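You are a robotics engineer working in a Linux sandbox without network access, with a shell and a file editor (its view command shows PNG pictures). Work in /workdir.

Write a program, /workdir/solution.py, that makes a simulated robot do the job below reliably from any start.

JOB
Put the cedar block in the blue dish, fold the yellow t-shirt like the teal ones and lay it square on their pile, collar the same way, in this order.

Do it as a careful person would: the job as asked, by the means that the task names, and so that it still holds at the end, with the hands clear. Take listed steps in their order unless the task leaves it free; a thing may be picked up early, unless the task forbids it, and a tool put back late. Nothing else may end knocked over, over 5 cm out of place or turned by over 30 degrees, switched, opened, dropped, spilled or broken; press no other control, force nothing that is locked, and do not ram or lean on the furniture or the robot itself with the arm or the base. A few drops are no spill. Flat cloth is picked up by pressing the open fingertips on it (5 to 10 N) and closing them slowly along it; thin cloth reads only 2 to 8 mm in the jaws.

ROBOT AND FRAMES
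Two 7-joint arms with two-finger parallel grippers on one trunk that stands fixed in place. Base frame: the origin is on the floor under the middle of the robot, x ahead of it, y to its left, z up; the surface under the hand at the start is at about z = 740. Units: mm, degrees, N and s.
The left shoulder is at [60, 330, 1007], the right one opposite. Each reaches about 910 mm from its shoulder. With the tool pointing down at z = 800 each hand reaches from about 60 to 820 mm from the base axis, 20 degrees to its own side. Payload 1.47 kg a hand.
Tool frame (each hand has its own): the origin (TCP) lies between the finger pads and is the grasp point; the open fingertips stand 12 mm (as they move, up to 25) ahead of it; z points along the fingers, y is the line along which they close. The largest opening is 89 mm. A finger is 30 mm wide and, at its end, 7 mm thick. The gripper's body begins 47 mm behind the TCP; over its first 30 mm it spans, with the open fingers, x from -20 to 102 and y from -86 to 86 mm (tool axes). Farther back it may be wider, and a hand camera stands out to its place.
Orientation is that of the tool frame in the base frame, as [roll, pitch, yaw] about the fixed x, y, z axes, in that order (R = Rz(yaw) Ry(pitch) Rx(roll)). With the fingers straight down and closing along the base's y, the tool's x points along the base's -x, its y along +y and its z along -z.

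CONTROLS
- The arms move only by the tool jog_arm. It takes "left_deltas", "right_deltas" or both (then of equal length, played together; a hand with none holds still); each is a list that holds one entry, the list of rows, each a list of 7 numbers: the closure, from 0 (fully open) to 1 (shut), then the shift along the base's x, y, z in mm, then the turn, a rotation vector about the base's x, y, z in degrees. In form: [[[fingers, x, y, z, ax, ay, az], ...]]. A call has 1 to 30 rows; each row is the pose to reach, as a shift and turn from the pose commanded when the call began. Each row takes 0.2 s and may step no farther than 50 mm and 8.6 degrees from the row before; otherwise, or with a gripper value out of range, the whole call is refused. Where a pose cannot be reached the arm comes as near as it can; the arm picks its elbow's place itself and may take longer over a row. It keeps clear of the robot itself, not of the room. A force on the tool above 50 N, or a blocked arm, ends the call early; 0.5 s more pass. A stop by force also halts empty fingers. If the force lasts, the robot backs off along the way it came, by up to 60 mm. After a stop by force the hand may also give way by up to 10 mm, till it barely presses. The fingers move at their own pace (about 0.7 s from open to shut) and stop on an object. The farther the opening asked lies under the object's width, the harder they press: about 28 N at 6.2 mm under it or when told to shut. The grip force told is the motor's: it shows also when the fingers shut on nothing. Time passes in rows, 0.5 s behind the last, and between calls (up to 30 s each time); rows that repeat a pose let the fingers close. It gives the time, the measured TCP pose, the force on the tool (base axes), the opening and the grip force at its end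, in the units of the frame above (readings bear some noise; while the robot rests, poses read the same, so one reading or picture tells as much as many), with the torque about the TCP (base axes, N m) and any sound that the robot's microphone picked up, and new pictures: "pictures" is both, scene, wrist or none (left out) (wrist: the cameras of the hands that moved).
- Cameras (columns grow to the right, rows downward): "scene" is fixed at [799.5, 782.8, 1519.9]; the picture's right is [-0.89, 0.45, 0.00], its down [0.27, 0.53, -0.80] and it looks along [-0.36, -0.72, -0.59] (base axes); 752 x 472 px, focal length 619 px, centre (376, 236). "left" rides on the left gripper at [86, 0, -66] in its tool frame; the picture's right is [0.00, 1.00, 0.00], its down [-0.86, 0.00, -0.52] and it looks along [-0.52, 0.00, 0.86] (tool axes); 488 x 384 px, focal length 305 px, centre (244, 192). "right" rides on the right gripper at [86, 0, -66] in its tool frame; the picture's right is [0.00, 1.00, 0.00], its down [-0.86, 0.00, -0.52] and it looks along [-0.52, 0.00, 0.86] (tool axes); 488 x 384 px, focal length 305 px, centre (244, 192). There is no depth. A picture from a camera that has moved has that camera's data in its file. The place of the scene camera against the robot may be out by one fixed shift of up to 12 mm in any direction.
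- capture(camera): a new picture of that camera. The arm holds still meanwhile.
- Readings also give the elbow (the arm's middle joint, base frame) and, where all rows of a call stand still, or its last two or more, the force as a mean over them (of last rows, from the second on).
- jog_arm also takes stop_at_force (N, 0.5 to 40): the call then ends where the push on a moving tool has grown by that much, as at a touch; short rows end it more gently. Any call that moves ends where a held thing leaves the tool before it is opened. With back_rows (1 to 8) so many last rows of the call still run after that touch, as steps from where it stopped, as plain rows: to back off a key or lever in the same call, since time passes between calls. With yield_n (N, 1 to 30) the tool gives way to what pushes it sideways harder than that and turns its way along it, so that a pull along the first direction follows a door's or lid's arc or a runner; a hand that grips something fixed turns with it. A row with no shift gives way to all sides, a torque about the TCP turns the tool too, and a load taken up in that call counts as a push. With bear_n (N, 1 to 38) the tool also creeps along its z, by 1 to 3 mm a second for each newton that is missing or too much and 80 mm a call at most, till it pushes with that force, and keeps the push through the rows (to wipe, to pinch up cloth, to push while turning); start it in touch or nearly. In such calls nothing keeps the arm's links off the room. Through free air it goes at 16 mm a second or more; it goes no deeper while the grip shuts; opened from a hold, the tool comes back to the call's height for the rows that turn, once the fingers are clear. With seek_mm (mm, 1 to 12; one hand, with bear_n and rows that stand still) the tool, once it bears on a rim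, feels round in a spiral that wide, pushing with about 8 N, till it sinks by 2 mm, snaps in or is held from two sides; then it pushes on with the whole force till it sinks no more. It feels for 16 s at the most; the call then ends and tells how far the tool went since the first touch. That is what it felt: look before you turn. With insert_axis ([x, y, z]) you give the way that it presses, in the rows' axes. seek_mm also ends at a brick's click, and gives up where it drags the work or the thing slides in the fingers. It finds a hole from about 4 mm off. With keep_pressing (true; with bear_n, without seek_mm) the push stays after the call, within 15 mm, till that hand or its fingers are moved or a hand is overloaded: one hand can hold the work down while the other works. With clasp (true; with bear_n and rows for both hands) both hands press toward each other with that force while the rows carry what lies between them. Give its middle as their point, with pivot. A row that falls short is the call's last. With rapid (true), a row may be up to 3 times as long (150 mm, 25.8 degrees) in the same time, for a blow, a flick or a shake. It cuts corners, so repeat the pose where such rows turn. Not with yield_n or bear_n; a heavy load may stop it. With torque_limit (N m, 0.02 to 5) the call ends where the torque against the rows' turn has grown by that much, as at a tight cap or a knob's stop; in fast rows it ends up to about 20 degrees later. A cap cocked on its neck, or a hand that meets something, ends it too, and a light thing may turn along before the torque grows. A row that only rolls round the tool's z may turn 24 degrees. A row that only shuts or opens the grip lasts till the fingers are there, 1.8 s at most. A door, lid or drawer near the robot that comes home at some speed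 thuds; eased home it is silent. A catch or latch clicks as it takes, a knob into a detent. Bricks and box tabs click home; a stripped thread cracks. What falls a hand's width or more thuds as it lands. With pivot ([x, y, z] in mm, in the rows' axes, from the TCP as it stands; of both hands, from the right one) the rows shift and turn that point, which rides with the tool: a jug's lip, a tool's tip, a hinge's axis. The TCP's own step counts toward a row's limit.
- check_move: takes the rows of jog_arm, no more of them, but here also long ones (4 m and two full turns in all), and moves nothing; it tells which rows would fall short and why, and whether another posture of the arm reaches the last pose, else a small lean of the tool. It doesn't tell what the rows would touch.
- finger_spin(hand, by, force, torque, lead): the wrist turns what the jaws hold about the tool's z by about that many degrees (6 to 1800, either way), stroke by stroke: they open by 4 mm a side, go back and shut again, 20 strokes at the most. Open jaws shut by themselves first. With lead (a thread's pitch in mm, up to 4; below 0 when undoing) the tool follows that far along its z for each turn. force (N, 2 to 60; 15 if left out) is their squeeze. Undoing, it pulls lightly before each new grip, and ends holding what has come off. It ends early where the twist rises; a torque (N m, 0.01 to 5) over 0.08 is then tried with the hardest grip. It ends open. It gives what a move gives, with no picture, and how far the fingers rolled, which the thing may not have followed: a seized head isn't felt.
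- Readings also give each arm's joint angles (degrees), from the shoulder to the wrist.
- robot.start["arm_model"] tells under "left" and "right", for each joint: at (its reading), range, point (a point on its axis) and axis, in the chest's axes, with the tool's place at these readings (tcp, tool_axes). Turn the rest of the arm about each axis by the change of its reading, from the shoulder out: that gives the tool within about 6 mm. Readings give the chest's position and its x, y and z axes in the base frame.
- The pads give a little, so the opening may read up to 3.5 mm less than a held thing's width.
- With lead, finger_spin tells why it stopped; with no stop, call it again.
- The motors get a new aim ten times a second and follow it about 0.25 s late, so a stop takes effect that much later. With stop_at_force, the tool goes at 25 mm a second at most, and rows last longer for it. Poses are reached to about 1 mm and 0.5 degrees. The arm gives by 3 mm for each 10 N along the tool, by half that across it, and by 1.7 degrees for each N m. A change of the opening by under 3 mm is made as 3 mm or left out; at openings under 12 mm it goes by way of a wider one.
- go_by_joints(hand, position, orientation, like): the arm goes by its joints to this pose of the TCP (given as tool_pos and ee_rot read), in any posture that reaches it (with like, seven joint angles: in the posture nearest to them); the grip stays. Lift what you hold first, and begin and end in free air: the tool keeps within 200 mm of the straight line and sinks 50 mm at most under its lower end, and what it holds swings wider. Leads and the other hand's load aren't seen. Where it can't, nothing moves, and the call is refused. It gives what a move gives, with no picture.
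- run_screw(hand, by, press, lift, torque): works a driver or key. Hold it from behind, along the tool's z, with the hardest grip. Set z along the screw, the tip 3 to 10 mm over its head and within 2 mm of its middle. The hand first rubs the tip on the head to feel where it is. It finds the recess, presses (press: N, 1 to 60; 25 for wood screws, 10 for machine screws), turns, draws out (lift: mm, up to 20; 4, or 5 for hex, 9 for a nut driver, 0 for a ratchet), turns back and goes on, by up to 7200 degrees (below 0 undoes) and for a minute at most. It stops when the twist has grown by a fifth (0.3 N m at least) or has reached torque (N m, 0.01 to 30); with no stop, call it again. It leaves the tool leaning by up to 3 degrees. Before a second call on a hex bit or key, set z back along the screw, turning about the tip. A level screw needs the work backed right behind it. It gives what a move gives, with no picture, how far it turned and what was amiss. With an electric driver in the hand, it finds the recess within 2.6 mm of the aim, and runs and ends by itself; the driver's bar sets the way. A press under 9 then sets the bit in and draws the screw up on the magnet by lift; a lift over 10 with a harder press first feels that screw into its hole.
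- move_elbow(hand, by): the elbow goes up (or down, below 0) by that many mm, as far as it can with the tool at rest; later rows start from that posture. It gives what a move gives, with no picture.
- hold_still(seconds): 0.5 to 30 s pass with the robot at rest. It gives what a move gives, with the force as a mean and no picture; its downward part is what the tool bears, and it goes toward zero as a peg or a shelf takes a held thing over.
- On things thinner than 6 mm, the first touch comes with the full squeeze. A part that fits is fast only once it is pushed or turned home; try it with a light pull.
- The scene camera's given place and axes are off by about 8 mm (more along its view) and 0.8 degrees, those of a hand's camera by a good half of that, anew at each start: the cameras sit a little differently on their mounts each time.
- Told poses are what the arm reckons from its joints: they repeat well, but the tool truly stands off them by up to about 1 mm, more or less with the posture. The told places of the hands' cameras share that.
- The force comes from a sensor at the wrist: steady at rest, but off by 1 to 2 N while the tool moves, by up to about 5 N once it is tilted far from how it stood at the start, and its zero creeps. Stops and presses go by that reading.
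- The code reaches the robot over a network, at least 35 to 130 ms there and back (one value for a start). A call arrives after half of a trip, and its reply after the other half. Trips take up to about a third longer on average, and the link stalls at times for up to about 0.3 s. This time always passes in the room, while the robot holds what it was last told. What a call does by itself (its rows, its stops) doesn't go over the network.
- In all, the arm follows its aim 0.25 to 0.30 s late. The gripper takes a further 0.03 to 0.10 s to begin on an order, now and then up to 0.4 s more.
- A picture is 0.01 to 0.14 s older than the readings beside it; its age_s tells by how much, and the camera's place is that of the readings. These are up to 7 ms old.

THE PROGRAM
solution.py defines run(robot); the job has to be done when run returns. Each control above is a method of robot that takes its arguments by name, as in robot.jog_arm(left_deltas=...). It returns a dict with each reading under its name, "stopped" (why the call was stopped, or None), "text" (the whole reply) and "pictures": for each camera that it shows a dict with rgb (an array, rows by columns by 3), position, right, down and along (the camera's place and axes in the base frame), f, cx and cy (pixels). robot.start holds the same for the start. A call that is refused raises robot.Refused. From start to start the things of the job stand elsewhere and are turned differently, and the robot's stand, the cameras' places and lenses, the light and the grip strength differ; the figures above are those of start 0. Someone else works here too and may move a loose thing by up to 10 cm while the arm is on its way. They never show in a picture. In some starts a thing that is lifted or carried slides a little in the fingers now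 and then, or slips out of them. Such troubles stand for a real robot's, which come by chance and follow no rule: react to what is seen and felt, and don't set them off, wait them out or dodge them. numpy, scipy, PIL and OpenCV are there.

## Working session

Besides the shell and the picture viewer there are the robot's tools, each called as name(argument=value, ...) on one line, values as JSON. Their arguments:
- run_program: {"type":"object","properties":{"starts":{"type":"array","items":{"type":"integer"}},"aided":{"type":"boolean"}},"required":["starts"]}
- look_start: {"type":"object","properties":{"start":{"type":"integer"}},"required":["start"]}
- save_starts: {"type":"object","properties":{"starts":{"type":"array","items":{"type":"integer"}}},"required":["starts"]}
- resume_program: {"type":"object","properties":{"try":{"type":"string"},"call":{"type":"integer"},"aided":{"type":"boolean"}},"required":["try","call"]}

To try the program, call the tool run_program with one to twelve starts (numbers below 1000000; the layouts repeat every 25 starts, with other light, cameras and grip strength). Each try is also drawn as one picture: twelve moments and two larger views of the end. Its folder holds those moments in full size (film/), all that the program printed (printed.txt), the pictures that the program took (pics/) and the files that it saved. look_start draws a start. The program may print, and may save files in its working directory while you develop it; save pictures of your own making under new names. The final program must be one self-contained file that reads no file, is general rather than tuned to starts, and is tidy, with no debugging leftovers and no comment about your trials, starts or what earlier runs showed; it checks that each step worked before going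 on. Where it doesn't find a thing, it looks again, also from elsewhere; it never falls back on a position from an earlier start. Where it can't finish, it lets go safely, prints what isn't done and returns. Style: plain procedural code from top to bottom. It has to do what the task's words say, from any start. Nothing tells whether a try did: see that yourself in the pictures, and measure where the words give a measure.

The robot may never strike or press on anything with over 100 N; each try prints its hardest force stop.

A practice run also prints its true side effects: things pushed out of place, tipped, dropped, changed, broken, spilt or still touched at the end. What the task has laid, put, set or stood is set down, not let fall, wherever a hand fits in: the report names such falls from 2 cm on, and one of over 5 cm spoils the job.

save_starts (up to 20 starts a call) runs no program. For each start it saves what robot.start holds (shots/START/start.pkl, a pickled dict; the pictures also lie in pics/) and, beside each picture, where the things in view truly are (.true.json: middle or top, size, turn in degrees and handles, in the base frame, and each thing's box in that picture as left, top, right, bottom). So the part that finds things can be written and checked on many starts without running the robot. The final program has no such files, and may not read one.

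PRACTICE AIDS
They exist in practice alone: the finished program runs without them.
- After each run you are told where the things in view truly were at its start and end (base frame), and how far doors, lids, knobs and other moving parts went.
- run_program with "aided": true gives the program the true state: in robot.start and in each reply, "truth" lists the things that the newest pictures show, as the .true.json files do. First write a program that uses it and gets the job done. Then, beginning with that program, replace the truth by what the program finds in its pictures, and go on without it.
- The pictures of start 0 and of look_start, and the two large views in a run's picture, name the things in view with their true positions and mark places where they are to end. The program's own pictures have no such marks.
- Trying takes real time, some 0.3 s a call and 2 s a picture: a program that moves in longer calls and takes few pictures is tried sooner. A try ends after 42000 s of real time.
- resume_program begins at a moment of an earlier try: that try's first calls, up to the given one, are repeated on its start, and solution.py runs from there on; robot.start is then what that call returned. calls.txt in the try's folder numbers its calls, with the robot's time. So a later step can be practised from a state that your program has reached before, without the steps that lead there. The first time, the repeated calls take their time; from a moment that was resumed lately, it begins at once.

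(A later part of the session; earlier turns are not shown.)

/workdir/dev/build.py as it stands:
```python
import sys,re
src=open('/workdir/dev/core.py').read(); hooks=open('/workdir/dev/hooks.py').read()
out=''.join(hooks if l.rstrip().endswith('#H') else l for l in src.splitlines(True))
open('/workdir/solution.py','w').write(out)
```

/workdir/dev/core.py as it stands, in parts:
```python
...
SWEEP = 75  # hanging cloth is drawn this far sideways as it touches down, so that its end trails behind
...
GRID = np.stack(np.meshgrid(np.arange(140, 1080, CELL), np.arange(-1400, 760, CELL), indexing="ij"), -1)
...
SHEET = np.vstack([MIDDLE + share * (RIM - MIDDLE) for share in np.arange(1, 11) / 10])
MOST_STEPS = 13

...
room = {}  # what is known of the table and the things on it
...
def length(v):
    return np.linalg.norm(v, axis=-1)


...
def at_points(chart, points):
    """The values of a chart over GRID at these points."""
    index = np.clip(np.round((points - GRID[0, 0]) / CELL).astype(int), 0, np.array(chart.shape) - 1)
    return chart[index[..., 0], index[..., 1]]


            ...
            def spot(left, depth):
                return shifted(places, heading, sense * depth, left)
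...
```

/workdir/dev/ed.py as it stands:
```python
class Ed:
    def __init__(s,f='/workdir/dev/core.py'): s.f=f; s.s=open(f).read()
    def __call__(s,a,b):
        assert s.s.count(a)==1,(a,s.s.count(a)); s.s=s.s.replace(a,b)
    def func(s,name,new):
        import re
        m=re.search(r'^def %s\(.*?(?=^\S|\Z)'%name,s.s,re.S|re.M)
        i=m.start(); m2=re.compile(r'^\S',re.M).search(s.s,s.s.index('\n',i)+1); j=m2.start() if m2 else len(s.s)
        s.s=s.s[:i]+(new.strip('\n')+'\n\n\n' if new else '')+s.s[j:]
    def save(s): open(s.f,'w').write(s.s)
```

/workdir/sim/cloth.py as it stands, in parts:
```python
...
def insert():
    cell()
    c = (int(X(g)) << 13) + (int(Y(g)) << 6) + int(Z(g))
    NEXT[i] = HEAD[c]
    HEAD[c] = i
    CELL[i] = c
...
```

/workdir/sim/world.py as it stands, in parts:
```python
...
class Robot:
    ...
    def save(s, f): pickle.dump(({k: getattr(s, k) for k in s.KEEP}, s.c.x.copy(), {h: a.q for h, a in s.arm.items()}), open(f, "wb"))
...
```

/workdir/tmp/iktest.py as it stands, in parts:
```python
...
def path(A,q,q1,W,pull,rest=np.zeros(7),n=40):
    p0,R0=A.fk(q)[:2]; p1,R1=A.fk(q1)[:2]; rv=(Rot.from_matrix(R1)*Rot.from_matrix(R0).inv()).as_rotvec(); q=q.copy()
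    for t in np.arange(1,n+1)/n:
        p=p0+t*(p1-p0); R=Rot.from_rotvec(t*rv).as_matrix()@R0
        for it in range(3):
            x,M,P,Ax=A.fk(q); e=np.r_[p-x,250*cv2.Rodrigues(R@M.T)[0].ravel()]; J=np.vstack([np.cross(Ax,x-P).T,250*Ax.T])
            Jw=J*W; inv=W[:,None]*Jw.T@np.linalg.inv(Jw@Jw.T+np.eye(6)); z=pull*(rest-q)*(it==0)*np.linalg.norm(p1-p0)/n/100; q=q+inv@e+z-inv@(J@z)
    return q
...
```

```bash
cd /workdir; sed -n 760,1236p dev/core.py; cat dev/hooks.py
```

```text
    return *held[:2], {h: dict(g, left=np.sign(g["left"]) * span / 2) for h, g in held[2].items()}


def lay_out(grasps, drop, plan, span=0):
    """Lift the pinched cloth, draw it taut (to span at most) and lay it down; tells whether the hands kept hold of it."""
    log("plan", *plan) #D
    held = hold_of(grasps)
    lift, _ = lay_stops(held, drop, plan)
    move(lift + lift[-1:] * 2)
    if holds(grasps) and span > 2 * held[2][min(grasps)]["left"] + 10:
        reply = move(lay_stops(spanning(held, span), drop, plan)[0][-1:], step=10, stop_at_force=4)
        reached = length(held_point("left", grasps["left"]["tip"]) - held_point("right", grasps["right"]["tip"]))
        log("taut", round(2 * held[2]["left"]["left"]), round(reached), round(span), bool(reply["stopped"])) #D
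        held = spanning(held, reached - 8 * bool(reply["stopped"]))
    glance("hang") #D
    stops = lay_stops(held, drop, plan)[1]
    if move(stops, step=42)["stopped"]:
        move(stops[-1:])
    kept = holds(grasps)
    _, finish, heading, sense, run = plan
    room.update(let_go_at={h: held_point(h, g["tip"]) for h, g in grasps.items()}, sense=sense, laid=run - SWEEP / 2,
                shirt_y=shifted(finish, heading, sense * drop / 2)[1])
    let_go(list(grasps))
    return kept


def pinch_pair(picks, leaning=()):
    """Pinches for the two hands' picks, with the jaws square to their line or else leaning to the hand's own shoulder."""
    line = azimuth(picks[0][0] - picks[1][0])
    return {h: grasp_at(h, spot, inward, azimuth(spot - SHOULDER[h][:2]) - 20 * np.sign(SHOULDER[h][1]), False, 30) if h in leaning
            else grasp_at(h, spot, inward, line) for h, (spot, inward, _) in zip(HANDS, picks)}


def pinches_in_reach(picks):
    near = HANDS[int(picks[1][0][0] < picks[0][0][0])]
    styles = (pinch_pair(picks, leaning) for leaning in ((), (near,), HANDS))
    return next((grasps for grasps in styles if can_reach(approach(grasps))), None)


def hangs(name, picks, following, bias=0, lead=None, face=0, drop=None, least_run=None, stretch=25):
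    """The ways to lift the shirt at two picks, each (spot, inward azimuth, point of the pattern), and to lay it afresh.

    following costs the next pinches, given a function that puts points of the pattern on the table. The face that is
    uppermost toward lead stays so if face is positive and goes under if it is negative; its size tells how much that
    matters.
    """
    ways = []
    for left, right in (picks, picks[::-1]):
        awkward = pair_cost(left[0], right[0])
        if awkward > 300:
            continue
        span = max(length(left[0] - right[0]), length(left[2] - right[2]) * (stretch > 0))
        held = spanning(hold_of(pinch_pair((left, right))), span)
        body = np.column_stack(hanging(SHEET, left[2], right[2]))
        depth = drop or body[:, 1].max()
        body = np.unique(np.round(body / 70), axis=0) * 70
        sense = 1 if lead is None else int(np.sign(local(lead, *held[:2])[0] * (face or 1)))
        plans = plan_lays(held, depth, least_run or depth + 10, body, lambda spot: following(lambda point: spot(*hanging(point, left[2], right[2]))),
                          {sense: 0, -sense: abs(face)} if abs(face) < 500 else {sense: 0}, name in ("shoulders", "hem"))
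        order = (left, right)
        ways += [dict(cost=bias + awkward / 2 + plan[0], name=name, picks=order, span=span, stretch=stretch, drop=depth, plan=plan) for plan in plans]
    return ways


def hang(ways):
    """Carry out the cheapest of the ways that the arms can do. Gives its name or "lost", or None if there is none."""
    ways, pinches, tried = sorted((way for way in ways if way["cost"] < 400), key=lambda way: way["cost"]), {}, []
    if ways:
        both_ready()
    for way in ways:
        picks, plan = way["picks"], way["plan"]
        if any(other["picks"] is picks and other["plan"][2:4] == plan[2:4] and other["plan"][4] < plan[4] + 80 for other in tried):
            continue
        if id(picks) not in pinches:
            pinches[id(picks)] = pinches_in_reach(picks)
        grasps = pinches[id(picks)]
        if not grasps:
            continue
        log(way["name"], "cost", round(way["cost"]), "drop", round(way["drop"]), [p[2].round() for p in picks], plan) #D
        if can_reach(approach(grasps) + sum(lay_stops(spanning(hold_of(grasps), way["span"]), way["drop"], plan), [])):
            room["held_by"] = [pick[2] for pick in picks]
            span = (way["span"] + way["stretch"]) * (way["stretch"] > 0)
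            return way["name"] if pinch(grasps) and lay_out(grasps, way["drop"], plan, span) else "lost"
        tried.append(way)
        if len(tried) == 30:
            break
    return None


# ---------------------------------------------------------------- opening the shirt

def either_hand(a, b):
    return np.minimum(pair_cost(a, b), pair_cost(b, a))


def inset(point):
    """Where the pattern is pinched for this corner."""
    return point + 24 * unit(azimuth(MIDDLE - point))


def lay_strand(grasps):
    """Trail the shirt from one hand over the table, so that both ends of the strand can be pinched."""
    def next_cost(spot):
        return sum(either_hand(spot(0, 20), spot(left, DIAGONAL - 30)) for left in (-45, 45)) / 2
    body = np.array([(side * (30 + 12 * k), DIAGONAL * k / 6) for k in range(7) for side in (1, 0, -1)])
    plan = plan_lays(hold_of(grasps), DIAGONAL, DIAGONAL, body, next_cost, {1: 0, -1: 0})[0]
    return "strand" if lay_out(grasps, DIAGONAL, plan) else "lost"


def draw_out_corner(shirt, away_from):
    """Hang the shirt from the corner that lies farthest from a point: the opposite one comes to lie at the far end."""
    place, outward, _ = max(corners(shirt), key=lambda c: length(c[0] - away_from) + 100 * c[2]
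                            - pinch_cost("right", shifted(c[0], c[1], -22), c[1]))
    grasps = {"right": grasp_at("right", shifted(place, outward, -22), outward + 180, outward)}
    take_turn("right")
    return lay_strand(grasps) if pinch(grasps) else "lost"


def hang_by_diagonal(shirt):
    """Take both ends of a strand that runs from a shoulder to a hem corner: this bares the other shoulder."""
    found = corners(shirt)
    near = min(found, key=lambda c: length(c[0] - room["let_go_at"]["right"]))
    far = max(found, key=lambda c: length(c[0] - near[0]))
    log("strand", near, far, length(far[0] - near[0])) #D
    if length(far[0] - near[0]) < .8 * DIAGONAL:
        return None
    picks = [(shifted(place, outward, -22), outward + 180, inset(point))
             for (place, outward, _), point in ((near, SHOULDER_SEAM * MIRROR), (far, HEM))]

    def following(put):
        ends = [put(pick[2]) for pick in picks]
        return sum(np.minimum(*(either_hand(put(inset(corner)), end) for end in ends)) for corner in (SHOULDER_SEAM, HEM * MIRROR)) / 2
    return hang(hangs("diagonal", picks, following, drop=320, least_run=300, stretch=45))


def rim_of(shirt):
    return GRID[shirt & ~ndi.binary_erosion(shirt)]


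def pick_on_rim(shirt, place, point):
    """The pick at this place on the shirt's outline, which is taken to be that point of the pattern."""
    inward = azimuth(GRID[shirt & (length(GRID - place) < 55)].mean(0) - place)
    return shifted(place, inward, 24), inward, inset(point)


def diagonal_picks(shirt):
    """The corners that can be taken once the shirt is laid down from a diagonal, by name and side.

    The free cuff lies farthest from the hands' line. From there the outline bulges along both shoulders to the one
    hand, and falls straight to the hem corner at the other. Without a bulge it is the free hem corner that lies there.
    """
    left, right = (room["let_go_at"][h] for h in HANDS)
    middle, heading = (left + right) / 2, azimuth(left - right) - 90 * room["sense"]
    rim = rim_of(shirt)
    depth, along = local(rim, middle, heading)
    apex = max(corners(shirt), key=lambda corner: local(corner[0], middle, heading)[0] + 150 * corner[2])[0]
    height, aside = local(apex, middle, heading)
    if height < 170:
        return {}
    ends = {side: rim[(side * along - 3 * np.maximum(0, depth - 25)).argmax()] for side in (1, -1)}
    bulges = {}
    for side, end in ends.items():
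        ahead, out = local(GRID[shirt], apex, azimuth(end - apex))
        bulges[side] = ((side * out < 0) & (ahead > 110)).sum() * CELL ** 2
    top = max(bulges, key=bulges.get)
    log("apex", apex, round(height), bulges) #D
    if bulges[top] < 6500:
        top = max(ends, key=lambda side: length(ends[side] - apex))
        places = {("hem", 1): apex, ("shoulder", 1): ends[top]}
    else:
        upper = rim[top * local(rim, apex, azimuth(ends[top] - apex))[1] < 5]
        upper = upper[top * (local(upper, middle, heading)[1] - aside) > 0]
        shoulder = upper[abs(length(upper - apex) - length(CUFF - SHOULDER_SEAM)).argmin()]
        other = upper[abs(length(upper - shoulder) - 2 * SHOULDER_SEAM[1]).argmin()]
        places = {("shoulder", -1): shoulder, ("shoulder", 1): other}
    places["hem", -1] = ends[-top]
    return {(name, side): pick_on_rim(shirt, place, CORNERS[name] * [1, side]) for (name, side), place in places.items()}


def recognise(view, shirt):
    """Fit the pattern, doubled over the line between the hands that laid it, to the shirt's outline and its print.

    Gives the fit's score, up to 1, and a function that puts points of the pattern on the table.
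    """
    left, right = (room["let_go_at"][h] for h in HANDS)
    middle, heading, sense = (left + right) / 2, azimuth(left - right) - 90, room["sense"]

    def put(points, a, b, sunk):
        along, depth = hanging(points, a, b)
        return shifted(middle, heading, sense * np.clip(depth - sunk, -10, room["laid"] + 20), along)
    depths, alongs = np.meshgrid(np.arange(-100, room["laid"], 5.), np.arange(-400, 400, 5.), indexing="ij")
    window = shifted(middle, heading, sense * depths, alongs)
    on_table = at_points(room["inside"], window) > 0
    seen = at_points(shirt, window) & on_table
    white = GRID[pale(view, .28) & ndi.binary_erosion(shirt, iterations=5)]
    rim, fits = inset(RIM), []
    for a in rim[rim[:, 1] > -1]:
        for b in rim[abs(length(rim - a) - length(left - right) - 15) < 40]:
            along, across = local(OUTLINE, (a + b) / 2, azimuth(a - b))
            meant = sum(length(abs(point) - abs(aim)) < 5 for point, aim in zip((a, b), room["held_by"]))
            for sunk in (0, 25, 50, 80, 120):
                drawn = np.zeros(seen.shape, "u1")
                for side in (1, -1):
                    cv2.fillPoly(drawn, [np.int32(np.column_stack([along + 400, side * across - sunk + 100]) / 5 + .5)], 1)
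                drawn[:17] = 0
                astray = length(put(np.array([PRINT_DEPTH - 10, 0]), a, b, sunk) - white.mean(0)) if len(white) > 200 else 0
                overlap = (drawn & seen).sum() / ((drawn & on_table) | seen).sum()
                fits.append((overlap - np.clip(astray - 40, 0, 150) / 1000 + .03 * meant, a, b, sunk))
    score, *fit = max(fits, key=lambda fit: fit[0])
    log("fit", score, *[np.round(v) for v in fit]) #D
    sketch(lambda points: put(points, *fit)) #D
    room["held_by"] = fit[:2]
    return score, lambda points: put(points, *fit)


def is_bare(point):
    """Tells whether no other layer of the shirt comes near this point of the pattern, the way it was laid."""
    along, depth = hanging(np.vstack([point, SHEET[length(SHEET - point) > 120]]), *room["held_by"])
    return np.hypot(along[1:] - along[0], depth[1:] - depth[0]).min() > 40 and depth[0] < room["laid"]


def open_picks(shirt, put):
    """The corners of the pattern, by name and side, that lie at the shirt's edge with no other layer near them."""
    picks = {}
    for name, corner in CORNERS.items():
        edge = rim_of(shirt) if name == "shoulder" else np.array([found[0] for found in corners(shirt)])
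        for side in (1, -1):
            place = put(corner * [1, side])
            seen = edge[length(edge - place).argmin()]
            log("pick", name, side, place.round(), seen, is_bare(corner * [1, side])) #D
            if is_bare(corner * [1, side]) and at_points(room["inside"], place) > 0 and length(seen - place) < 75:
                picks[name, side] = pick_on_rim(shirt, seen, corner * [1, side])
    return picks


def opening_hangs(shirt, picks, chest_up, face):
    """The ways to hang the shirt from the two ends of one of its four sides, so that it lies open with its chest up.

    The strip beyond the hands folds toward the face that was underneath: along a side, it must not be the chest.
    """
    def following(put):
        again = np.minimum(*(either_hand(put(inset(corner)), put(inset(corner * MIRROR))) for corner in (HEM, SHOULDER_SEAM)))
        sun = put(np.array([PRINT_DEPTH - 50, 0]))
        unseen = 2 * np.maximum(0, 40 - at_points(room["inside"], sun)) + np.clip(70 - at_points(room["from_pile"], sun), 0, 70) / 2
        return np.minimum(1.5 * either_hand(put(WAIST), put(WAIST * MIRROR)) + unseen, 100 + again) + again / 3
    sides = [("shoulders", ("shoulder", 1), ("shoulder", -1), 0, 350), ("hem", ("hem", 1), ("hem", -1), 5, 460)]
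    sides += [("side", ("shoulder" if ("shoulder", side) in picks else "cuff", side), ("hem", side), 15 if chest_up else 40, None)
              for side in (1, -1)]
    room["strip_under"] = chest_up
    return [way for name, a, b, bias, least_run in sides if a in picks and b in picks
            for way in hangs(name, [picks[a], picks[b]], following, bias, GRID[shirt].mean(0), face if chest_up else -face, least_run=least_run)]


# ---------------------------------------------------------------- folding

def on_chest(chest, depth, left=0):
    """Where a point of the pattern lies, going by the print."""
    centre, heading, shear = chest
    return shifted(centre, heading, PRINT_DEPTH - depth, left + shear * max(0, PRINT_DEPTH - depth))


def chest_is_flat(shirt, chest):
    """Tells whether the shirt covers the whole outline of its chest, and nothing lies beyond the collar."""
    collar, heading = on_chest(chest, 0), chest[1]
    shares = (cover(shirt, collar, heading, (-215, -70), (-125, 125)), cover(shirt, collar, heading, (-70, -40), (-95, 95)),
              1 - cover(shirt, collar, heading, (30, 60), (-170, 170)))
    log("chest", np.round(shares, 2)) #D
    return min(shares) > .93


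def reach_of(shirt, origin, heading, half_width):
    """How far the shirt reaches from origin along heading, within a strip of that half width."""
    ahead, left = local(GRID[shirt], origin, heading)
    return np.median([ahead[abs(left - middle) < 8].max(initial=0) for middle in np.linspace(-half_width, half_width, 9)])


def drape_ways(spots_of, heading, depths, sides=(1, -1)):
    """The ways to take the halved shirt by a side fold, at these depths: (cost, side, each hand's spot).

    spots_of puts a point of the pattern on the table. The first hand takes the collar end.
    """
    centre, pile_heading = room["pile"]
    ways = []
    for side in sides:
        for order in (HANDS, HANDS[::-1]):
            spots = {h: spots_of(depth, side * SIDE_FOLD) for h, depth in zip(order, depths)}
            cost = sum(pinch_cost(h, spots[h], heading, False) for h in HANDS)
            for hand, depth in zip(order, depths):
                cost = cost + sum(carry_cost(hand, shifted(centre, pile_heading, FOLD_DEPTH / 2 - depth, side * offset),
                                             room["pile_top"] + height) for offset, height in DRAPE) / 3
            square = 90 if order[0] == "right" else -90
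            ways.append((cost + (wrap(heading + square) / 55) ** 4 + ((pile_heading + square) / 70) ** 4, side, spots))
    return ways


def drape_cost(put):
    """How awkward it would be to take the halved shirt to the pile from where put has it."""
    top = put(np.array([0, 0]))
    heading = azimuth(top - put(np.array([FOLD_DEPTH, 0])))[0]
    ways = drape_ways(lambda depth, left: shifted(top, heading, -depth, left), heading, (56, FOLD_DEPTH - 20))
    costs = np.array([way[0] for way in ways])
    return costs.min(0) + np.minimum(costs.reshape(2, 2, -1).min(1).max(0), 60) / 2


def halving_hangs(shirt, chest, least_width):
    """The ways to lift the shirt by both sides of its waist and to lay it down with the lower half under the chest."""
    heading = chest[1]
    waist = on_chest(chest, min(FOLD_DEPTH, PRINT_DEPTH + reach_of(shirt, chest[0], heading + 180, 120) - 18))
    edges = {side: min(reach_of(shirt, waist, heading + 90 * side, 15), HALF_WIDTH + 3) for side in (1, -1)}
    log("waist", waist.round(), edges) #D
    if min(edges.values()) < least_width:
        return []
    picks = [(shifted(waist, heading, 0, side * (edge - 20)), heading - 90 * side, np.array([FOLD_DEPTH, side * (edge - 20)]))
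             for side, edge in edges.items()]
    return hangs("halved", picks, drape_cost, 0, on_chest(chest, 0), 1000, least_run=FOLD_DEPTH + 50, stretch=0)


def halved_sides(shirt, chest):
    """If the shirt is as long as a folded one, the sides at which its hem shows beside the shoulder."""
    collar, heading = on_chest(chest, 0), chest[1]
    size = sum(reach_of(shirt, chest[0], heading + turn, 90) for turn in (0, 180))
    hem = {side: cover(shirt, collar, heading, (-42, -34), sorted((side * 140, side * 155))) for side in (1, -1)}
    log("halved", size, hem) #D
    return [side for side in hem if hem[side] > .7 and abs(size - FOLDED[0] - 2) < 16]


def lay_on_pile(shirt, chest, sides):
    """Lift the halved shirt by one side fold and drape it on the pile in an S, which folds both sides under."""
    heading = chest[1]
    fold = PRINT_DEPTH + reach_of(shirt, chest[0], heading + 180, 90)
    depths = np.array([56, fold - 20])
    both_ready()
    centre, pile_heading = room["pile"]
    for cost, side, spots in sorted(drape_ways(lambda *point: on_chest(chest, *point), heading, depths, sides), key=lambda way: way[0]):
        log("drape way", round(cost), side, list(spots)) #D
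        if cost > 400:
            break
        (first, second), inward = spots, heading - 90 * side
        grasps = {first: grasp_at(first, spots[first], inward, heading, False)}
        grasps[second] = grasp_at(second, spots[second], inward, heading, False, min(24 + max(0, grasps[first]["tilt"]), 50))

        def stops(lean):
            middle, held_heading, hold = hold_of(grasps, -2, lean)
            turned = held_heading + wrap(pile_heading - azimuth(spots[first] - spots[second]))
            way = [(shifted(centre, pile_heading, fold / 2 + 3 - depths.mean(), side * offset), turned, room["pile_top"] + height) for offset, height in DRAPE]
            return ([holding(hold, shifted(middle, inward, 15), held_heading, TABLE + 170)]
                    + swing(hold, (shifted(middle, inward, 45), held_heading, TABLE + 390), way[0]), [holding(hold, *stop) for stop in way[1:]])
        lean = next((lean for lean in (0, 10, 20) if can_reach(approach(grasps) + sum(stops(lean), []))), None)
        if lean is None:
            continue
        if not pinch(grasps):
            return "lost"
        lift, drape = stops(lean)
        move(lift + lift[-1:] * 4)
        glance("over pile") #D
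        if not holds(HANDS):
            return set_down(grasps)
        move(drape, step=36)
        glance("draped") #D
        let_go(HANDS)
        room["shirt_y"] = centre[1]
        return "piled"
    return None


def set_down(grasps):
    """After a slip, lay the shirt on the table with the hand that still holds it."""
    for hand in HANDS:
        if holds([hand]):
            make_room_for(hand)
            lay_strand({hand: dict(grasps[hand], spot=held_point(hand, grasps[hand]["tip"]))})
    return "lost"


def look_at_pile():
    """A picture from straight above the pile."""
    centre, heading = room["pile"]
    hand = HANDS[int(centre[1] < 0)]
    make_room_for(hand)
    return list(photos([{hand: camera_pose([*centre - 30 * unit(heading), 1230], 0, heading)}]).values())


def lies_square():
    """Tells whether the shirt lies folded on the pile: chest up, collar the same way, its edges at the pile's."""
    shots = look_at_pile()
    centre, heading = room["pile"]
    view = top_view(shots, room["pile_top"] + 15)
    shirt = patches(view, YELLOW)[0]
    chest = find_print(view, shirt)
    edges = np.array([reach_of(shirt, centre, heading + turn, 75) for turn in (0, 90, 180, 270)])
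    sticking_out = np.array([local(GRID[shirt], centre, heading + turn)[0].max(initial=0) for turn in (0, 90, 180, 270)]) - edges
    filled = cover(shirt, centre, heading, (15 - edges[2], edges[0] - 25), (15 - edges[3], edges[1] - 15))
    off = edges - np.tile(FOLDED, 2) / 2
    log("on pile", "off", off.round(), "out", sticking_out.round(), round(filled, 2), chest and np.round([*local(chest[0], *room["pile"]), wrap(chest[1] - heading)])) #D
    packet(shots) #D
    return (chest is not None and abs(wrap(chest[1] - heading)) < 9 and abs(local(chest[0], centre, heading)[1] - (off[1] - off[3]) / 2) < 18
            and abs(off - 2).max() < 18 and abs(off[:2] + off[2:] - 1).max() < 16 and (sticking_out < [17, 14, 14, 14]).all() and filled > .98)


def find_shirt(shots):
    """The pictures, their view from above and the shirt in it, if all of its outline is seen."""
    view = top_view(shots, room["shirt_z"])
    shirt = patches(view, YELLOW, -70)[0]
    unseen = ndi.binary_dilation(shirt, iterations=3) & (view[..., 2] == 0) & (room["inside"] > (0 if len(shots) < 6 else 45))
    return (shots, view, shirt) if area(shirt) > 15000 and unseen.sum() < 40 else None


def find_chest(shots, view, shirt):
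    """The shirt's print, from the joined view or, where that has a seam through it, from a single picture."""
    views = (top_view([shot], room["shirt_z"]) for shot in shots)
    return find_print(view, shirt) or next(filter(None, (find_print(single, shirt & (single[..., 2] > 0)) for single in views)), None)


def next_step(steps, shots, view, shirt):
    """Do the most advanced step that the shirt's state allows, and tell which one it was."""
    last, step = steps[-1], None
    if last == "strand":
        return hang_by_diagonal(shirt) or draw_out_corner(shirt, room["let_go_at"]["right"])
    chest = find_chest(shots, view, shirt)
    chest_up = area(pale(view, .28) & ndi.binary_erosion(shirt, iterations=6)) > 1000
    if last == "diagonal":
        step = hang(opening_hangs(shirt, diagonal_picks(shirt), chest_up, 40))
    elif last in ("shoulders", "hem", "side"):
        score, put = recognise(view, shirt)
        tries = steps[::-1].index("diagonal")
        if score > .7 and chest and all(is_bare(WAIST * [1, side]) for side in (1, -1)):
            step = hang(halving_hangs(shirt, chest, 125 if room["strip_under"] or tries > 2 else 148))
        if score > .7 and tries < 5 and not step:
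            step = hang(opening_hangs(shirt, open_picks(shirt, put), chest_up, 150))
    elif last == "halved" and chest and chest_is_flat(shirt, chest):
        sides = halved_sides(shirt, chest)
        step = (sides and lay_on_pile(shirt, chest, sides)) or (steps[-2] != "halved" and hang(halving_hangs(shirt, chest, 125)))
    return step or draw_out_corner(shirt, GRID[shirt].mean(0))


def fold_shirt():
    steps = ["heap"]
    steps = resumed(steps) #D
    for _ in range(MOST_STEPS):
        y = room["shirt_y"]
        room["shirt_z"] = room["pile_top"] + 12 if steps[-1] == "piled" else TABLE + 5
        seen = search(find_shirt, [(y,), (y - 200,), (y + 200,), (y, 560), (-700,), (300,)])
        if seen is None:
            return False
        room["shirt_y"] = GRID[seen[2]].mean(0)[1]
        map_pile(seen[0])
        show(steps, seen[0], seen[2]) #D
        steps.append(next_step(steps, *seen))
        if steps[-1] == "piled" and lies_square():
            pat() #D
            return True
    return False


def run(robot):
    arms.update(robot=robot, **{h: {"gap": OPEN, "mount": np.zeros(2)} for h in HANDS})
    room.update(pile_top=TABLE + 41, dish=np.array([500, 250]))
    note(robot.start)
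    if not resume(robot): #R
        unfold_arms()
        calibrate_cameras()
        if not search(map_table, [(200, 420, 850), (-30, 420), (400, 420)]):
            print("The table was not found: nothing is done.")
            return
        if not put_block_in_dish():
            print("The block is not in the dish, and the shirt is not folded.")
            return
        y = room["dish"][1] - 260
        if not search(map_pile, [(y,), (y - 250,), (y + 250,), (y, 560)]):
            print("The pile was not found: the shirt is not folded.")
            return
        room["shirt_y"] = room["work_y"] = room["pile"][0][1] - 380
    if not fold_shirt():
        print("The shirt does not lie folded on the pile.")
    if not put_block_in_dish():
        print("The block is no longer in the dish.")
    finish() #D
import pickle, time
T0 = time.time()
DEV = dict(t=0, pics=[], truth=None, n=0, calls=0)
def log(*a):
    with open("log.txt", "a") as f: print("%5.1f" % DEV["t"], *[np.round(x, 2) if isinstance(x, float) else x for x in a], file=f)
def heard(r):
    DEV["t"] = r.get("time_s", DEV["t"]); DEV["calls"] += 1
    if r.get("truth"): DEV["truth"] = r["truth"]
    if "left_tool_pos" in r or "right_tool_pos" in r:
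        log("      |", *["%s %s w%.1f f%s q%s" % (h[0], np.round(r[h + "_tool_pos"]).astype(int).tolist(), r[h + "_grip_width"], np.round(r[h + "_contact_force"]).astype(int).tolist(), np.round(r[h + "_joint angles"]).astype(int).tolist()) for h in HANDS if h + "_tool_pos" in r], r.get("stopped") or "", "W%d" % (time.time() - T0))
def keep(hand, shot, reply): DEV["pics"].append((DEV["t"], hand, dict(shot), reply.get("truth")))
def glance(name):
    p = arms["robot"].capture(camera="scene")["pictures"]["scene"]
    cv2.imwrite("g%02d_%s.png" % (DEV["n"], name.replace(" ", "_")), p["rgb"][..., ::-1])
def show(steps, shots, shirt):
    DEV["n"] += 1; v = top_view(shots, TABLE + 5 if steps[-1] != "piled" else room["pile_top"] + 8)
    im = np.clip(cv2.cvtColor(v, cv2.COLOR_HSV2BGR) * 190, 0, 255).astype("u1"); ij = lambda p: tuple(int(x) for x in ((np.array(p[:2]) - GRID[0, 0]) / CELL)[::-1])
    for c in corners(shirt): cv2.circle(im, ij(c[0]), 2, (0, 0, 255), -1)
    T = [t for t in DEV["truth"] or [] if "own_corners" in t]
    if T:
        for p, col in zip(T[0]["own_corners"] + [T[0]["neck"]], [(255, 0, 0), (255, 255, 0), (0, 255, 0), (255, 0, 255), (255, 255, 255)]): cv2.circle(im, ij(p), 4, col, 1)
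    c = ij([room["front"] + 270, GRID[shirt].mean(0)[1]]); DEV["c"] = np.array(c); im = cv2.getRectSubPix(im, (380, 330), c)[::-1, ::-1].copy()
    cv2.putText(im, "%d %s t=%d" % (DEV["n"], steps[-1], DEV["t"]), (4, 14), 0, .5, (0, 255, 255)); cv2.imwrite("v%02d.png" % DEV["n"], im)
    log("=====", DEV["n"], steps, "area", area(shirt), T, "wall", round(time.time() - T0))
    pickle.dump(dict(steps=list(steps), shots=[dict(s, rgb=s["rgb"].astype("f2")) for s in shots], truth=T, room={k: (v.astype("f2") if np.ndim(v) == 2 else v) if isinstance(v, np.ndarray) else v for k, v in room.items() if k != "shots"},
                     arms={h: {k: arms[h][k] for k in ("grey", "mount")} for h in HANDS}, t=DEV["t"]), open("s%02d.pkl" % DEV["n"], "wb"))
def sketch(put):
    im = cv2.imread("v%02d.png" % DEV["n"]); c = DEV["c"]; dense = np.vstack([np.linspace(p, q, 20) for p, q in zip(OUTLINE, np.roll(OUTLINE, -1, 0))])
    cv2.polylines(im, [np.int32(np.array([189.5, 164.5]) - (((put(dense) - GRID[0, 0]) / CELL)[:, ::-1] - c))], True, (0, 0, 255), 1); cv2.imwrite("v%02d.png" % DEV["n"], im)
def packet(shots):
    DEV["n"] += 1; (c, h), z = room["pile"], room["pile_top"] + 10; s = shots[0]; P = shifted(c, h, *np.meshgrid(np.arange(165, -165, -1.), np.arange(190, -190, -1.), indexing="ij"))
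    ray = np.dstack([P, np.full(P.shape[:2], z)]) - s["position"]; u, v = ((s[k] - .5 + s["f"] * (ray @ s[a]) / (ray @ s["along"])).astype("f4") for k, a in (("cx", "right"), ("cy", "down")))
    im = np.clip(cv2.remap(s["rgb"].astype("f4"), u, v, cv2.INTER_CUBIC)[..., ::-1] * 190, 0, 255).astype("u1").copy(); a, b = (room["pile_size"] / 2).astype(int)
    cv2.rectangle(im, (190 - b, 165 - a), (190 + b, 165 + a), (0, 0, 255), 1); cv2.putText(im, "%d piled t=%d" % (DEV["n"], DEV["t"]), (4, 14), 0, .5, (0, 0, 255)); cv2.imwrite("v%02d.png" % DEV["n"], im)
    T = [t for t in DEV["truth"] or [] if "own_corners" in t]; log("=====", DEV["n"], "packet area", T)
    pickle.dump(dict(steps=["piled"], shots=[dict(s, rgb=s["rgb"].astype("f2"))], truth=T, room={k: (v.astype("f2") if np.ndim(v) == 2 else v) if isinstance(v, np.ndarray) else v for k, v in room.items()}, t=DEV["t"]), open("s%02d.pkl" % DEV["n"], "wb"))
def resume(robot): return False
def resumed(steps): return steps
def finish(): log("end", DEV["truth"])
def pat():
    if not DEV["truth"]: return
    c, hd = room["pile"]; hand = HANDS[int(c[1] < 0)]; make_room_for(hand); make_ready(hand, -25 if hand == "left" else 10)
    for a, l in ((-95, 0), (-90, -60), (-90, 60), (0, -70), (0, 70)):
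        g = grasp_at(hand, shifted(c, hd, a, l), 0, hd + 90 * (a == 0)); rot = attitude(g["yaw"], g["tilt"]); p = np.array([*g["spot"], room["pile_top"] + 70]) - rot.apply([0, 0, 15])
        move([{hand: (p, rot, 70)}]); move([{hand: (p - [0, 0, 58], rot, 70)}], step=20); move([{hand: (p, rot, 70)}])
    log("patted"); lies_square()
```

```bash
cd /workdir; cat > tmp/e1.py <<'EOF'
import sys; sys.path.insert(0,'dev')
from ed import Ed
e=Ed()
e('''                swept = at_points(room["clutter"], spot(body[:, :1], body[:, 1:] * (run - SWEEP / 2) / drop)).mean(0)
''','''                lying = spot(body[:, :1], body[:, 1:] * (run - SWEEP / 2) / drop)
                swept = at_points(room["clutter"], lying).mean(0) + 6 * np.maximum(0, 125 - length(lying - room["dish"])).max(0)
''')
e('''    room["clutter"] = (np.clip(15 - room["free"], 0, 60) + 4 * np.clip(15 - room["from_pile"], 0, 40)
                       + 10 * np.maximum(0, 130 - length(GRID - room["dish"])) + 4 * np.maximum(0, GRID[..., 0] + 20 - room["back"]))
''','''    room["clutter"] = (np.clip(15 - room["free"], 0, 60) + 4 * np.clip(15 - room["from_pile"], 0, 40)
                       + 4 * np.maximum(0, GRID[..., 0] + 20 - room["back"]))
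''')
e.save()
EOF
python3 tmp/e1.py; cat sim/sweep.sh; cat sim/go.py | head -60; sed -n 1,60p sim/world.py | cut -c1-220
```

```text
#!/bin/bash
# sweep.sh TAG "opts" k...
T=$1; O=$2; shift 2; cd /workdir/sim; rm -f ../tmp/$T.txt
printf '%s\n' "$@" | OMP_NUM_THREADS=1 OPENBLAS_NUM_THREADS=1 xargs -P 2 -I{} sh -c "timeout 900 python3 go.py $T {} $O >> ../tmp/$T.txt 2>&1"
echo done >> ../tmp/$T.txt
"""go.py tag k[:seed] ... : run dev/core.py in the local simulator"""
import sys, os, glob, time, traceback
sys.path.insert(0,'/workdir/sim'); from world import *
def true(rb):
    pc,pa=np.array(rb.box['pile'][0][:2]),np.radians(rb.box['pile'][1]); q=(rb.c.x[:,:2]-pc)@np.array([[np.cos(pa),-np.sin(pa)],[np.sin(pa),np.cos(pa)]])
    return 'TRUE',np.int_([q[:,0].min(),q[:,0].max(),q[:,1].min(),q[:,1].max(),rb.c.x[:,2].min(),rb.c.x[:,2].max()]).tolist(),np.int_(q[rb.c.near(0,12)]).tolist(),np.int_(q[rb.c.near(0,185)]).tolist()
tag=sys.argv[1]; src=open('/workdir/dev/core.py').read(); opts=[a for a in sys.argv[2:] if '=' in a]
for a in sys.argv[2:]:
    if '=' in a: continue
    k,seed=(list(map(int,a.split(':')))+[0])[:2]; d=f'/workdir/tmp/{tag}/{k}_{seed}'; os.makedirs(d,exist_ok=True); os.chdir(d)
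    for f in glob.glob('*'): os.remove(f)
    t0=time.time(); rb=Robot(k,seed,verbose=False,lb=[15,12,18][seed%3]); rb.film=None; g={}; exec(compile(src,'core.py','exec'),g)
    g['FOLD_DEPTH']=243; g['WAIST'][0]=243; g['DRAPE'][:]=[(22, 370), (22, 340), (-146, 165), (-146, 155), (-28, 82), (47, 35), (82, 14)]
    g["pat"]=lambda:None
    for o in opts: exec(o,g,None) if not o.startswith('rb.') else exec(o)
    rb.warn=lambda m,rb=rb,g=g: (m.split(':')[0] not in rb.warned[-2:]) and (rb.warned.append(m.split(':')[0]),g['log']('!!',m))
    if g.get('START'):
        F=rb.F; py=PILE[k%25][1]; yc=py-(370 if py>-200 else 330); fl=True
        rb.c.flat(np.array([F+(490 if fl else 60) if F<370 and py>-200 else F+(330 if fl else 60),yc,744.]),180 if fl else 0,1 if fl else -1); rb.quiet=0; rb.wait(1); rb.block=[np.array([*rb.box['dish'][0][:2],754.]),rb.box['dish'][1]]; rb.begin()
        g['resumed']=lambda s,g=g: (g['room'].update(laid_along=0,let_go_at={}),['flat'])[1]
    else: rb.heap().begin()
    g['log']('camerr',{h:e[0].round(1) for h,e in rb.camerr.items()})
    try: g['run'](rb)
    except Exception: traceback.print_exc()
    L=open('log.txt').read().splitlines(); st=[l for l in L if '=====' in l]
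    print(a,'t',round(rb.t),'active',round(rb.active),'real',round(time.time()-t0),st and st[-1].split('area')[0][12:],[l[6:] for l in L if 'on pile' in l],true(rb),sorted(set(rb.warned)),flush=True)
    fs=sorted(glob.glob('v*.png'))
    cv2.imwrite('v99.png',cv2.resize(rb.top(np.array(rb.box['pile'][0][:2]),f=1.8),(380,330)))
    if fs: sheet([cv2.imread(f) for f in fs]+[cv2.resize(rb.top(np.array(rb.box['pile'][0][:2]),f=1.8),(380,330))],5,'all.png')
import pickle, sys, numpy as np, cv2
from scipy.spatial.transform import Rotation as Rot
from cloth import Cloth
HANDS = ("left", "right")
FRONT = [360,365,360,310,315,255,320,280,290,370,320,405,255,220,320,375,345,415,255,265,315,405,260,420,325]
PILE = [(253,7,-76),(190,9,-91),(205,203,-57),(281,59,-114),(262,-240,-57),(222,155,-112),(268,209,-90),(302,-143,-64),(268,-3,-94),(175,83,-95),(241,83,-112),(192,81,-82),(321,-327,-114),(280,148,-114),(201,40,-107),(23
DISH = [(119,289,170),(224,219,-167),(213,454,-171),(209,282,176),(223,18,-157),(170,377,169),(259,479,-153),(131,169,-176),(220,228,159),(278,281,-177),(195,319,-169),(112,384,174),(136,-80,153),(113,418,-144),(109,268,
HEAP = [(624,-431),(627,-432),(630,-214),(700,-471),(674,-701),(591,-368),(688,-166),(621,-540),(696,-486),(635,-459),(729,-373),(826,-330),(565,-755),(539,-323),(592,-444),(628,-376),(673,-662),(797,-485),(633,-347),(66
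CAM = np.array([[0, 1, 0], [-0.857, 0, -0.515], [-0.515, 0, 0.857]]).T
def tip(w): return 25 - 13 * (w / 89) ** 2
def rodr(a, t):
    K = np.array([[0, -a[2], a[1]], [a[2], 0, -a[0]], [-a[1], a[0], 0]]); return np.eye(3) + np.sin(t) * K + (1 - np.cos(t)) * K @ K
class Arm:
    def __init__(s, m):
        s.m = m; s.at = np.radians(m["at"]); s.lim = np.radians(m["range"]); s.pt = np.array(m["point"]) + [0, 0, 1007]
        s.ax = np.array(m["axis"]); s.ax /= np.linalg.norm(s.ax, axis=1)[:, None]; s.tcp = np.array(m["tcp"]) + [0, 0, 1007]; s.R0 = np.array(m["tool_axes"]).T; s.q = s.at.copy()
    def fk(s, q):
        R, t = np.eye(3), np.zeros(3); P, A = [], []
        for k in range(7):
            p, a = R @ s.pt[k] + t, R @ s.ax[k]; P.append(p); A.append(a); M = rodr(a, q[k] - s.at[k]); R, t = M @ R, M @ (t - p) + p
        return R @ s.tcp + t, R @ s.R0, np.array(P), np.array(A)
    def ik(s, p, R, q, n=40):
        q = q.copy(); R = R.as_matrix()
        for it in range(n):
            x, M, P, A = s.fk(q); e = np.r_[p - x, 250 * cv2.Rodrigues(R @ M.T)[0].ravel()]
            if it and np.linalg.norm(e) < .3: break
            J = np.vstack([np.cross(A, x - P).T, 250 * A.T]); room = np.minimum(q - s.lim[:, 0], s.lim[:, 1] - q)
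            w = np.clip(room / .3, .02, 1); J = J * w; e *= min(1, 80 / np.linalg.norm(e))
            inv = J.T @ np.linalg.inv(J @ J.T + 30 * np.eye(6)); z = (it < 3) * (-.3 * np.sign(q - s.lim.mean(1)) * np.clip(.5 - room, 0, 1))
            q = np.clip(q + w * (inv @ e + z - inv @ (J @ z)), s.lim[:, 0], s.lim[:, 1])
        return q, np.linalg.norm(e)
def tex():
    im = np.zeros((480, 540, 3), "u1"); im[:] = 170, 134, 62; back = im.copy(); o = np.array([270, 0])
    for t in (im, back):
        for sg in (1, -1):
            for ln in ([(155, 52), (146, 110), (150, 165), (170, 200)], [(240, 142), (201, 205)], [(0, 452), (170, 452)], [(66, 5), (45, 45 if t is im else 25), (0, 58 if t is im else 28)]):
                cv2.polylines(t, [np.int32(np.array(ln) * [sg, 1] + o)], False, (150, 115, 45), 2)
    cv2.circle(im, (270, 144), 22, (215, 205, 175), -1); im[168:186, 213:327] = 70, 95, 105; im[186:206, 213:327] = 215, 205, 175
    return im, back
class Refused(Exception): pass
class Robot:
    Refused = Refused; free = False
    def __init__(s, k, seed=0, verbose=True, **kw):
        s.rng = np.random.default_rng(seed + 100 * k); s.k = k = k % 25; s.F = F = FRONT[k]; s.c = Cloth(**kw); s.verbose = verbose
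        st = pickle.load(open(f"/workdir/shots/{k}/start.pkl", "rb")); s.arm = {h: Arm(st["arm_model"][h]) for h in HANDS}; s.scene = st["pictures"]["scene"]
        px, py, pa = PILE[k]; dx, dy, da = DISH[k]
        s.box = dict(table=((F + 287, py - 250, 720), 0, (575, 1400, 40), 3), pile=((F + px, py, 751), pa + 90, (244, 215, 60), 8), shorts=((F + 200, py - s.rng.uniform(745, 800), 738), 0, (317, 278, 36), 4),
                     wall=((F + 625, 0, 1000), 0, (100, 3000, 2000), 3), dish=((F + dx, dy, 740), da, (130, 100, 36), 4), stand=((45, 0, 715), 0, (220, 900, 50), 3))
        s.block = [np.array([F + px + 5., py + 2, 791]), pa + 10.]; s.block_in = None
        s.c.boxes(list(s.box.values())); s.tex = tex(); s.t = 0; s.active = 0; s.calls = 0; s.quiet = 1; s.film = []; s.warned = []
        s.cmd = {h: (np.array(st[h + "_tool_pos"]), Rot.from_euler("xyz", st[h + "_ee_rot"], degrees=True)) for h in HANDS}
        s.mid = dict(s.cmd); s.aim = dict(s.cmd); s.pose = dict(s.cmd); s.w = {h: 88.7 for h in HANDS}; s.wcmd = dict(s.w); s.att = {h: None for h in HANDS}
        s.force = {h: np.zeros(3) for h in HANDS}; s.press = {h: 0 for h in HANDS}; s.grab = (-45, 8, 300, 8); s.layers = 99; s.slip = 0; s.miss = 0
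        s.camerr = {h: (s.rng.normal(0, 2.5, 3), Rot.from_rotvec(s.rng.normal(0, .005, 3))) for h in HANDS}; s.model = st["arm_model"]
        s.c.flat(np.array([F + 40, py - 370, 744.]))
    def heap(s):
        c = s.c; hx, hy = HEAP[s.k]; c.flat(np.array([hx, hy, 1100.]), s.rng.uniform(0, 360), s.rng.choice([1, -1])); i = c.near(s.rng.normal(*s.grab[:2]), s.rng.normal(*s.grab[2:])); c.x[:, :2] += [hx, hy] - c.x[i, :2]
        c.x[:, 2] += s.rng.normal(0, .3, len(c.x)); c.ref = None; A = c.A; c.boxes([s.box["table"]])
        for t in range(130):
            A["AI"][:4] = i; A["AW"][0, :3] = 1, 0, 0; A["AT"][0, :3] = hx, hy, np.interp(t, [0, 60, 130], [1100, 1100, 850]); A["AV"][0] = 0; A["N"][7] = 1; c.step(40)
```

```bash
cd /workdir; sed -i 's/^MOST_STEPS = 13/MOST_STEPS = 14/' dev/core.py; timeout 500 sim/sweep.sh a1 "MOST_STEPS=5" 12:0 4:1; cat tmp/a1.txt | cut -c1-400; python3 dev/build.py; cp dev/core.py dev/core_r14.py; python3 -c "import ast;ast.parse(open('solution.py').read())"
```

```text
The shirt does not lie folded on the pile.
4:1 t 199 active 62 real 77 5 ['heap', 'strand', 'strand', 'diagonal', 'side']  [] ('TRUE', [-393, 43, -254, 205, 741, 782], [-320, -213], [-229, -67]) []
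The shirt does not lie folded on the pile.
12:0 t 194 active 74 real 80 5 ['heap', 'strand', 'diagonal', 'shoulders', 'shoulders']  [] ('TRUE', [-262, 70, -487, -93, 741, 784], [-53, -245], [-149, -295]) ['hands close']
done
```

```bash
cd /workdir; cp dev/core.py tmp/core_bg.py; nohup sim/sweep.sh bg14 "MOST_STEPS=16" 0:0 1:1 2:2 3:0 4:1 5:2 6:0 7:1 8:2 9:0 10:1 11:2 12:0 13:1 14:2 15:0 16:1 17:2 18:0 19:1 20:2 21:0 22:1 23:2 24:0 > /dev/null 2>&1 &
sleep 1; echo ok
```

```text
ok
```

run_program(starts=[1,7,12,17,20,24], aided=true)

```text
start 1: the program ran to its end; ended at 474 s after 180 calls; force stops 0; side effects: none; picture: runs/014_start1/film.png
truly, at the start (base frame, mm): cedar block middle [561.0, 11.0, 791.0], turned -81.0 degrees; blue dish top [589.0, 219.0, 744.0], turned 103.0 degrees; yellow t-shirt middle [627.0, -432.0, 775.0], its own corners (two of the hem, then the upper outer ends) [[625.0, -351.0, 742.0], [649.0, -426.0, 741.0], [530.0, -456.0, 741.0], [695.0, -366.0, 743.0]], the middle of its top edge [582.0, -528.0, 742.0], 17% lying open; folded teal t-shirt middle [555.0, 9.0, 771.0], turned -91.0 degrees; folded teal t-shirt middle [564.0, 10.0, 750.0], turned -94.0 degrees; blue dish middle [589.0, 219.0, 749.0], turned -167.0 degrees
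truly, at the end (base frame, mm): cedar block middle [594.0, 215.0, 754.0], turned -168.0 degrees; blue dish top [589.0, 219.0, 744.0], turned 103.0 degrees; yellow t-shirt middle [612.0, -363.0, 744.0], its own corners (two of the hem, then the upper outer ends) [[778.0, -111.0, 754.0], [466.0, -116.0, 751.0], [350.0, -487.0, 749.0], [673.0, -452.0, 741.0]], the middle of its top edge [619.0, -579.0, 742.0], 86% lying open
The shirt does not lie folded on the pile.

start 7: the program ran to its end; ended at 284 s after 114 calls; force stops 0; side effects: none; picture: runs/014_start7/film.png
truly, at the start (base frame, mm): cedar block middle [586.0, -138.0, 791.0], turned -53.0 degrees; blue dish top [411.0, 169.0, 744.0], turned 94.0 degrees; yellow t-shirt middle [621.0, -540.0, 775.0], its own corners (two of the hem, then the upper outer ends) [[624.0, -460.0, 742.0], [643.0, -536.0, 741.0], [522.0, -557.0, 741.0], [693.0, -480.0, 743.0]], the middle of its top edge [569.0, -633.0, 742.0], 17% lying open; folded teal t-shirt middle [582.0, -143.0, 771.0], turned -64.0 degrees; blue dish middle [411.0, 169.0, 749.0], turned -176.0 degrees; folded teal t-shirt middle [589.0, -134.0, 750.0], turned -67.0 degrees
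truly, at the end (base frame, mm): cedar block middle [414.0, 172.0, 754.0], turned 4.0 degrees; blue dish top [411.0, 169.0, 744.0], turned 94.0 degrees; yellow t-shirt middle [562.0, -147.0, 793.0], its own corners (two of the hem, then the upper outer ends) [[660.0, -98.0, 783.0], [674.0, -134.0, 783.0], [568.0, -111.0, 795.0], [588.0, -132.0, 782.0]], the middle of its top edge [674.0, -83.0, 792.0], 28% lying open

start 12: the program ran to its end; ended at 173 s after 61 calls; force stops 0; side effects: wash tee on the floor; picture: runs/014_start12/film.png
truly, at the start (base frame, mm): cedar block middle [582.0, -327.0, 791.0], turned -103.0 degrees; blue dish top [391.0, -80.0, 744.0], turned 63.0 degrees; yellow t-shirt middle [565.0, -755.0, 775.0], its own corners (two of the hem, then the upper outer ends) [[586.0, -677.0, 742.0], [588.0, -755.0, 741.0], [465.0, -750.0, 741.0], [649.0, -711.0, 743.0]], the middle of its top edge [495.0, -834.0, 742.0], 17% lying open; blue dish middle [391.0, -80.0, 749.0], turned 153.0 degrees; folded teal t-shirt middle [576.0, -327.0, 771.0], turned -114.0 degrees; folded teal t-shirt middle [586.0, -322.0, 750.0], turned -117.0 degrees
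truly, at the end (base frame, mm): cedar block middle [388.0, -82.0, 754.0], turned -27.0 degrees; blue dish top [391.0, -80.0, 744.0], turned 63.0 degrees; yellow t-shirt middle [260.0, -269.0, 14.0], its own corners (two of the hem, then the upper outer ends) [[299.0, -102.0, 1.0], [247.0, -25.0, 30.0], [203.0, -376.0, 39.0], [389.0, -407.0, 3.0]], the middle of its top edge [308.0, -446.0, 10.0], 36% lying open
The shirt does not lie folded on the pile.

start 17: the program ran to its end; ended at 469 s after 189 calls; force stops 0; side effects: none; picture: runs/014_start17/film.png
truly, at the start (base frame, mm): cedar block middle [721.0, -96.0, 791.0], turned -81.0 degrees; blue dish top [733.0, 93.0, 744.0], turned 91.0 degrees; yellow t-shirt middle [797.0, -485.0, 775.0], its own corners (two of the hem, then the upper outer ends) [[787.0, -404.0, 742.0], [818.0, -476.0, 741.0], [702.0, -518.0, 741.0], [858.0, -412.0, 743.0]], the middle of its top edge [761.0, -585.0, 742.0], 17% lying open
truly, at the end (base frame, mm): cedar block middle [736.0, 97.0, 754.0], turned 0.0 degrees; blue dish top [733.0, 93.0, 744.0], turned 91.0 degrees; yellow t-shirt middle [705.0, -82.0, 793.0], its own corners (two of the hem, then the upper outer ends) [[818.0, -73.0, 783.0], [765.0, -133.0, 789.0], [734.0, -58.0, 798.0], [739.0, -85.0, 782.0]], the middle of its top edge [833.0, -85.0, 782.0], 29% lying open

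start 20: the program ran to its end; ended at 447 s after 180 calls; force stops 0; side effects: none; picture: runs/014_start20/film.png
truly, at the start (base frame, mm): cedar block middle [633.0, 77.0, 791.0], turned -79.0 degrees; blue dish top [433.0, 311.0, 744.0], turned 86.0 degrees; yellow t-shirt middle [676.0, -392.0, 775.0], its own corners (two of the hem, then the upper outer ends) [[672.0, -312.0, 742.0], [698.0, -385.0, 741.0], [580.0, -419.0, 741.0], [742.0, -325.0, 743.0]], the middle of its top edge [634.0, -490.0, 742.0], 17% lying open; folded teal t-shirt middle [627.0, 75.0, 771.0], turned -90.0 degrees; blue dish middle [433.0, 311.0, 749.0], turned 176.0 degrees; folded teal t-shirt middle [636.0, 78.0, 750.0], turned -93.0 degrees
truly, at the end (base frame, mm): cedar block middle [432.0, 307.0, 754.0], turned -5.0 degrees; blue dish top [433.0, 311.0, 744.0], turned 86.0 degrees; yellow t-shirt middle [630.0, 72.0, 792.0], its own corners (two of the hem, then the upper outer ends) [[736.0, 98.0, 783.0], [742.0, 24.0, 783.0], [670.0, 69.0, 782.0], [647.0, 41.0, 798.0]], the middle of its top edge [751.0, 74.0, 787.0], 29% lying open

start 24: the program ran to its end; ended at 272 s after 110 calls; force stops 0; side effects: none; picture: runs/014_start24/film.png
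truly, at the start (base frame, mm): cedar block middle [541.0, 58.0, 791.0], turned -103.0 degrees; blue dish top [536.0, 294.0, 744.0], turned 82.0 degrees; yellow t-shirt middle [678.0, -480.0, 775.0], its own corners (two of the hem, then the upper outer ends) [[676.0, -399.0, 742.0], [700.0, -473.0, 741.0], [581.0, -504.0, 741.0], [746.0, -414.0, 743.0]], the middle of its top edge [633.0, -576.0, 742.0], 18% lying open; blue dish middle [536.0, 294.0, 749.0], turned 172.0 degrees
truly, at the end (base frame, mm): cedar block middle [540.0, 298.0, 754.0], turned 172.0 degrees; blue dish top [536.0, 294.0, 744.0], turned 82.0 degrees; yellow t-shirt middle [528.0, 55.0, 791.0], its own corners (two of the hem, then the upper outer ends) [[642.0, 57.0, 789.0], [614.0, -31.0, 783.0], [552.0, 62.0, 782.0], [530.0, 32.0, 794.0]], the middle of its top edge [649.0, 11.0, 791.0], 30% lying open
```

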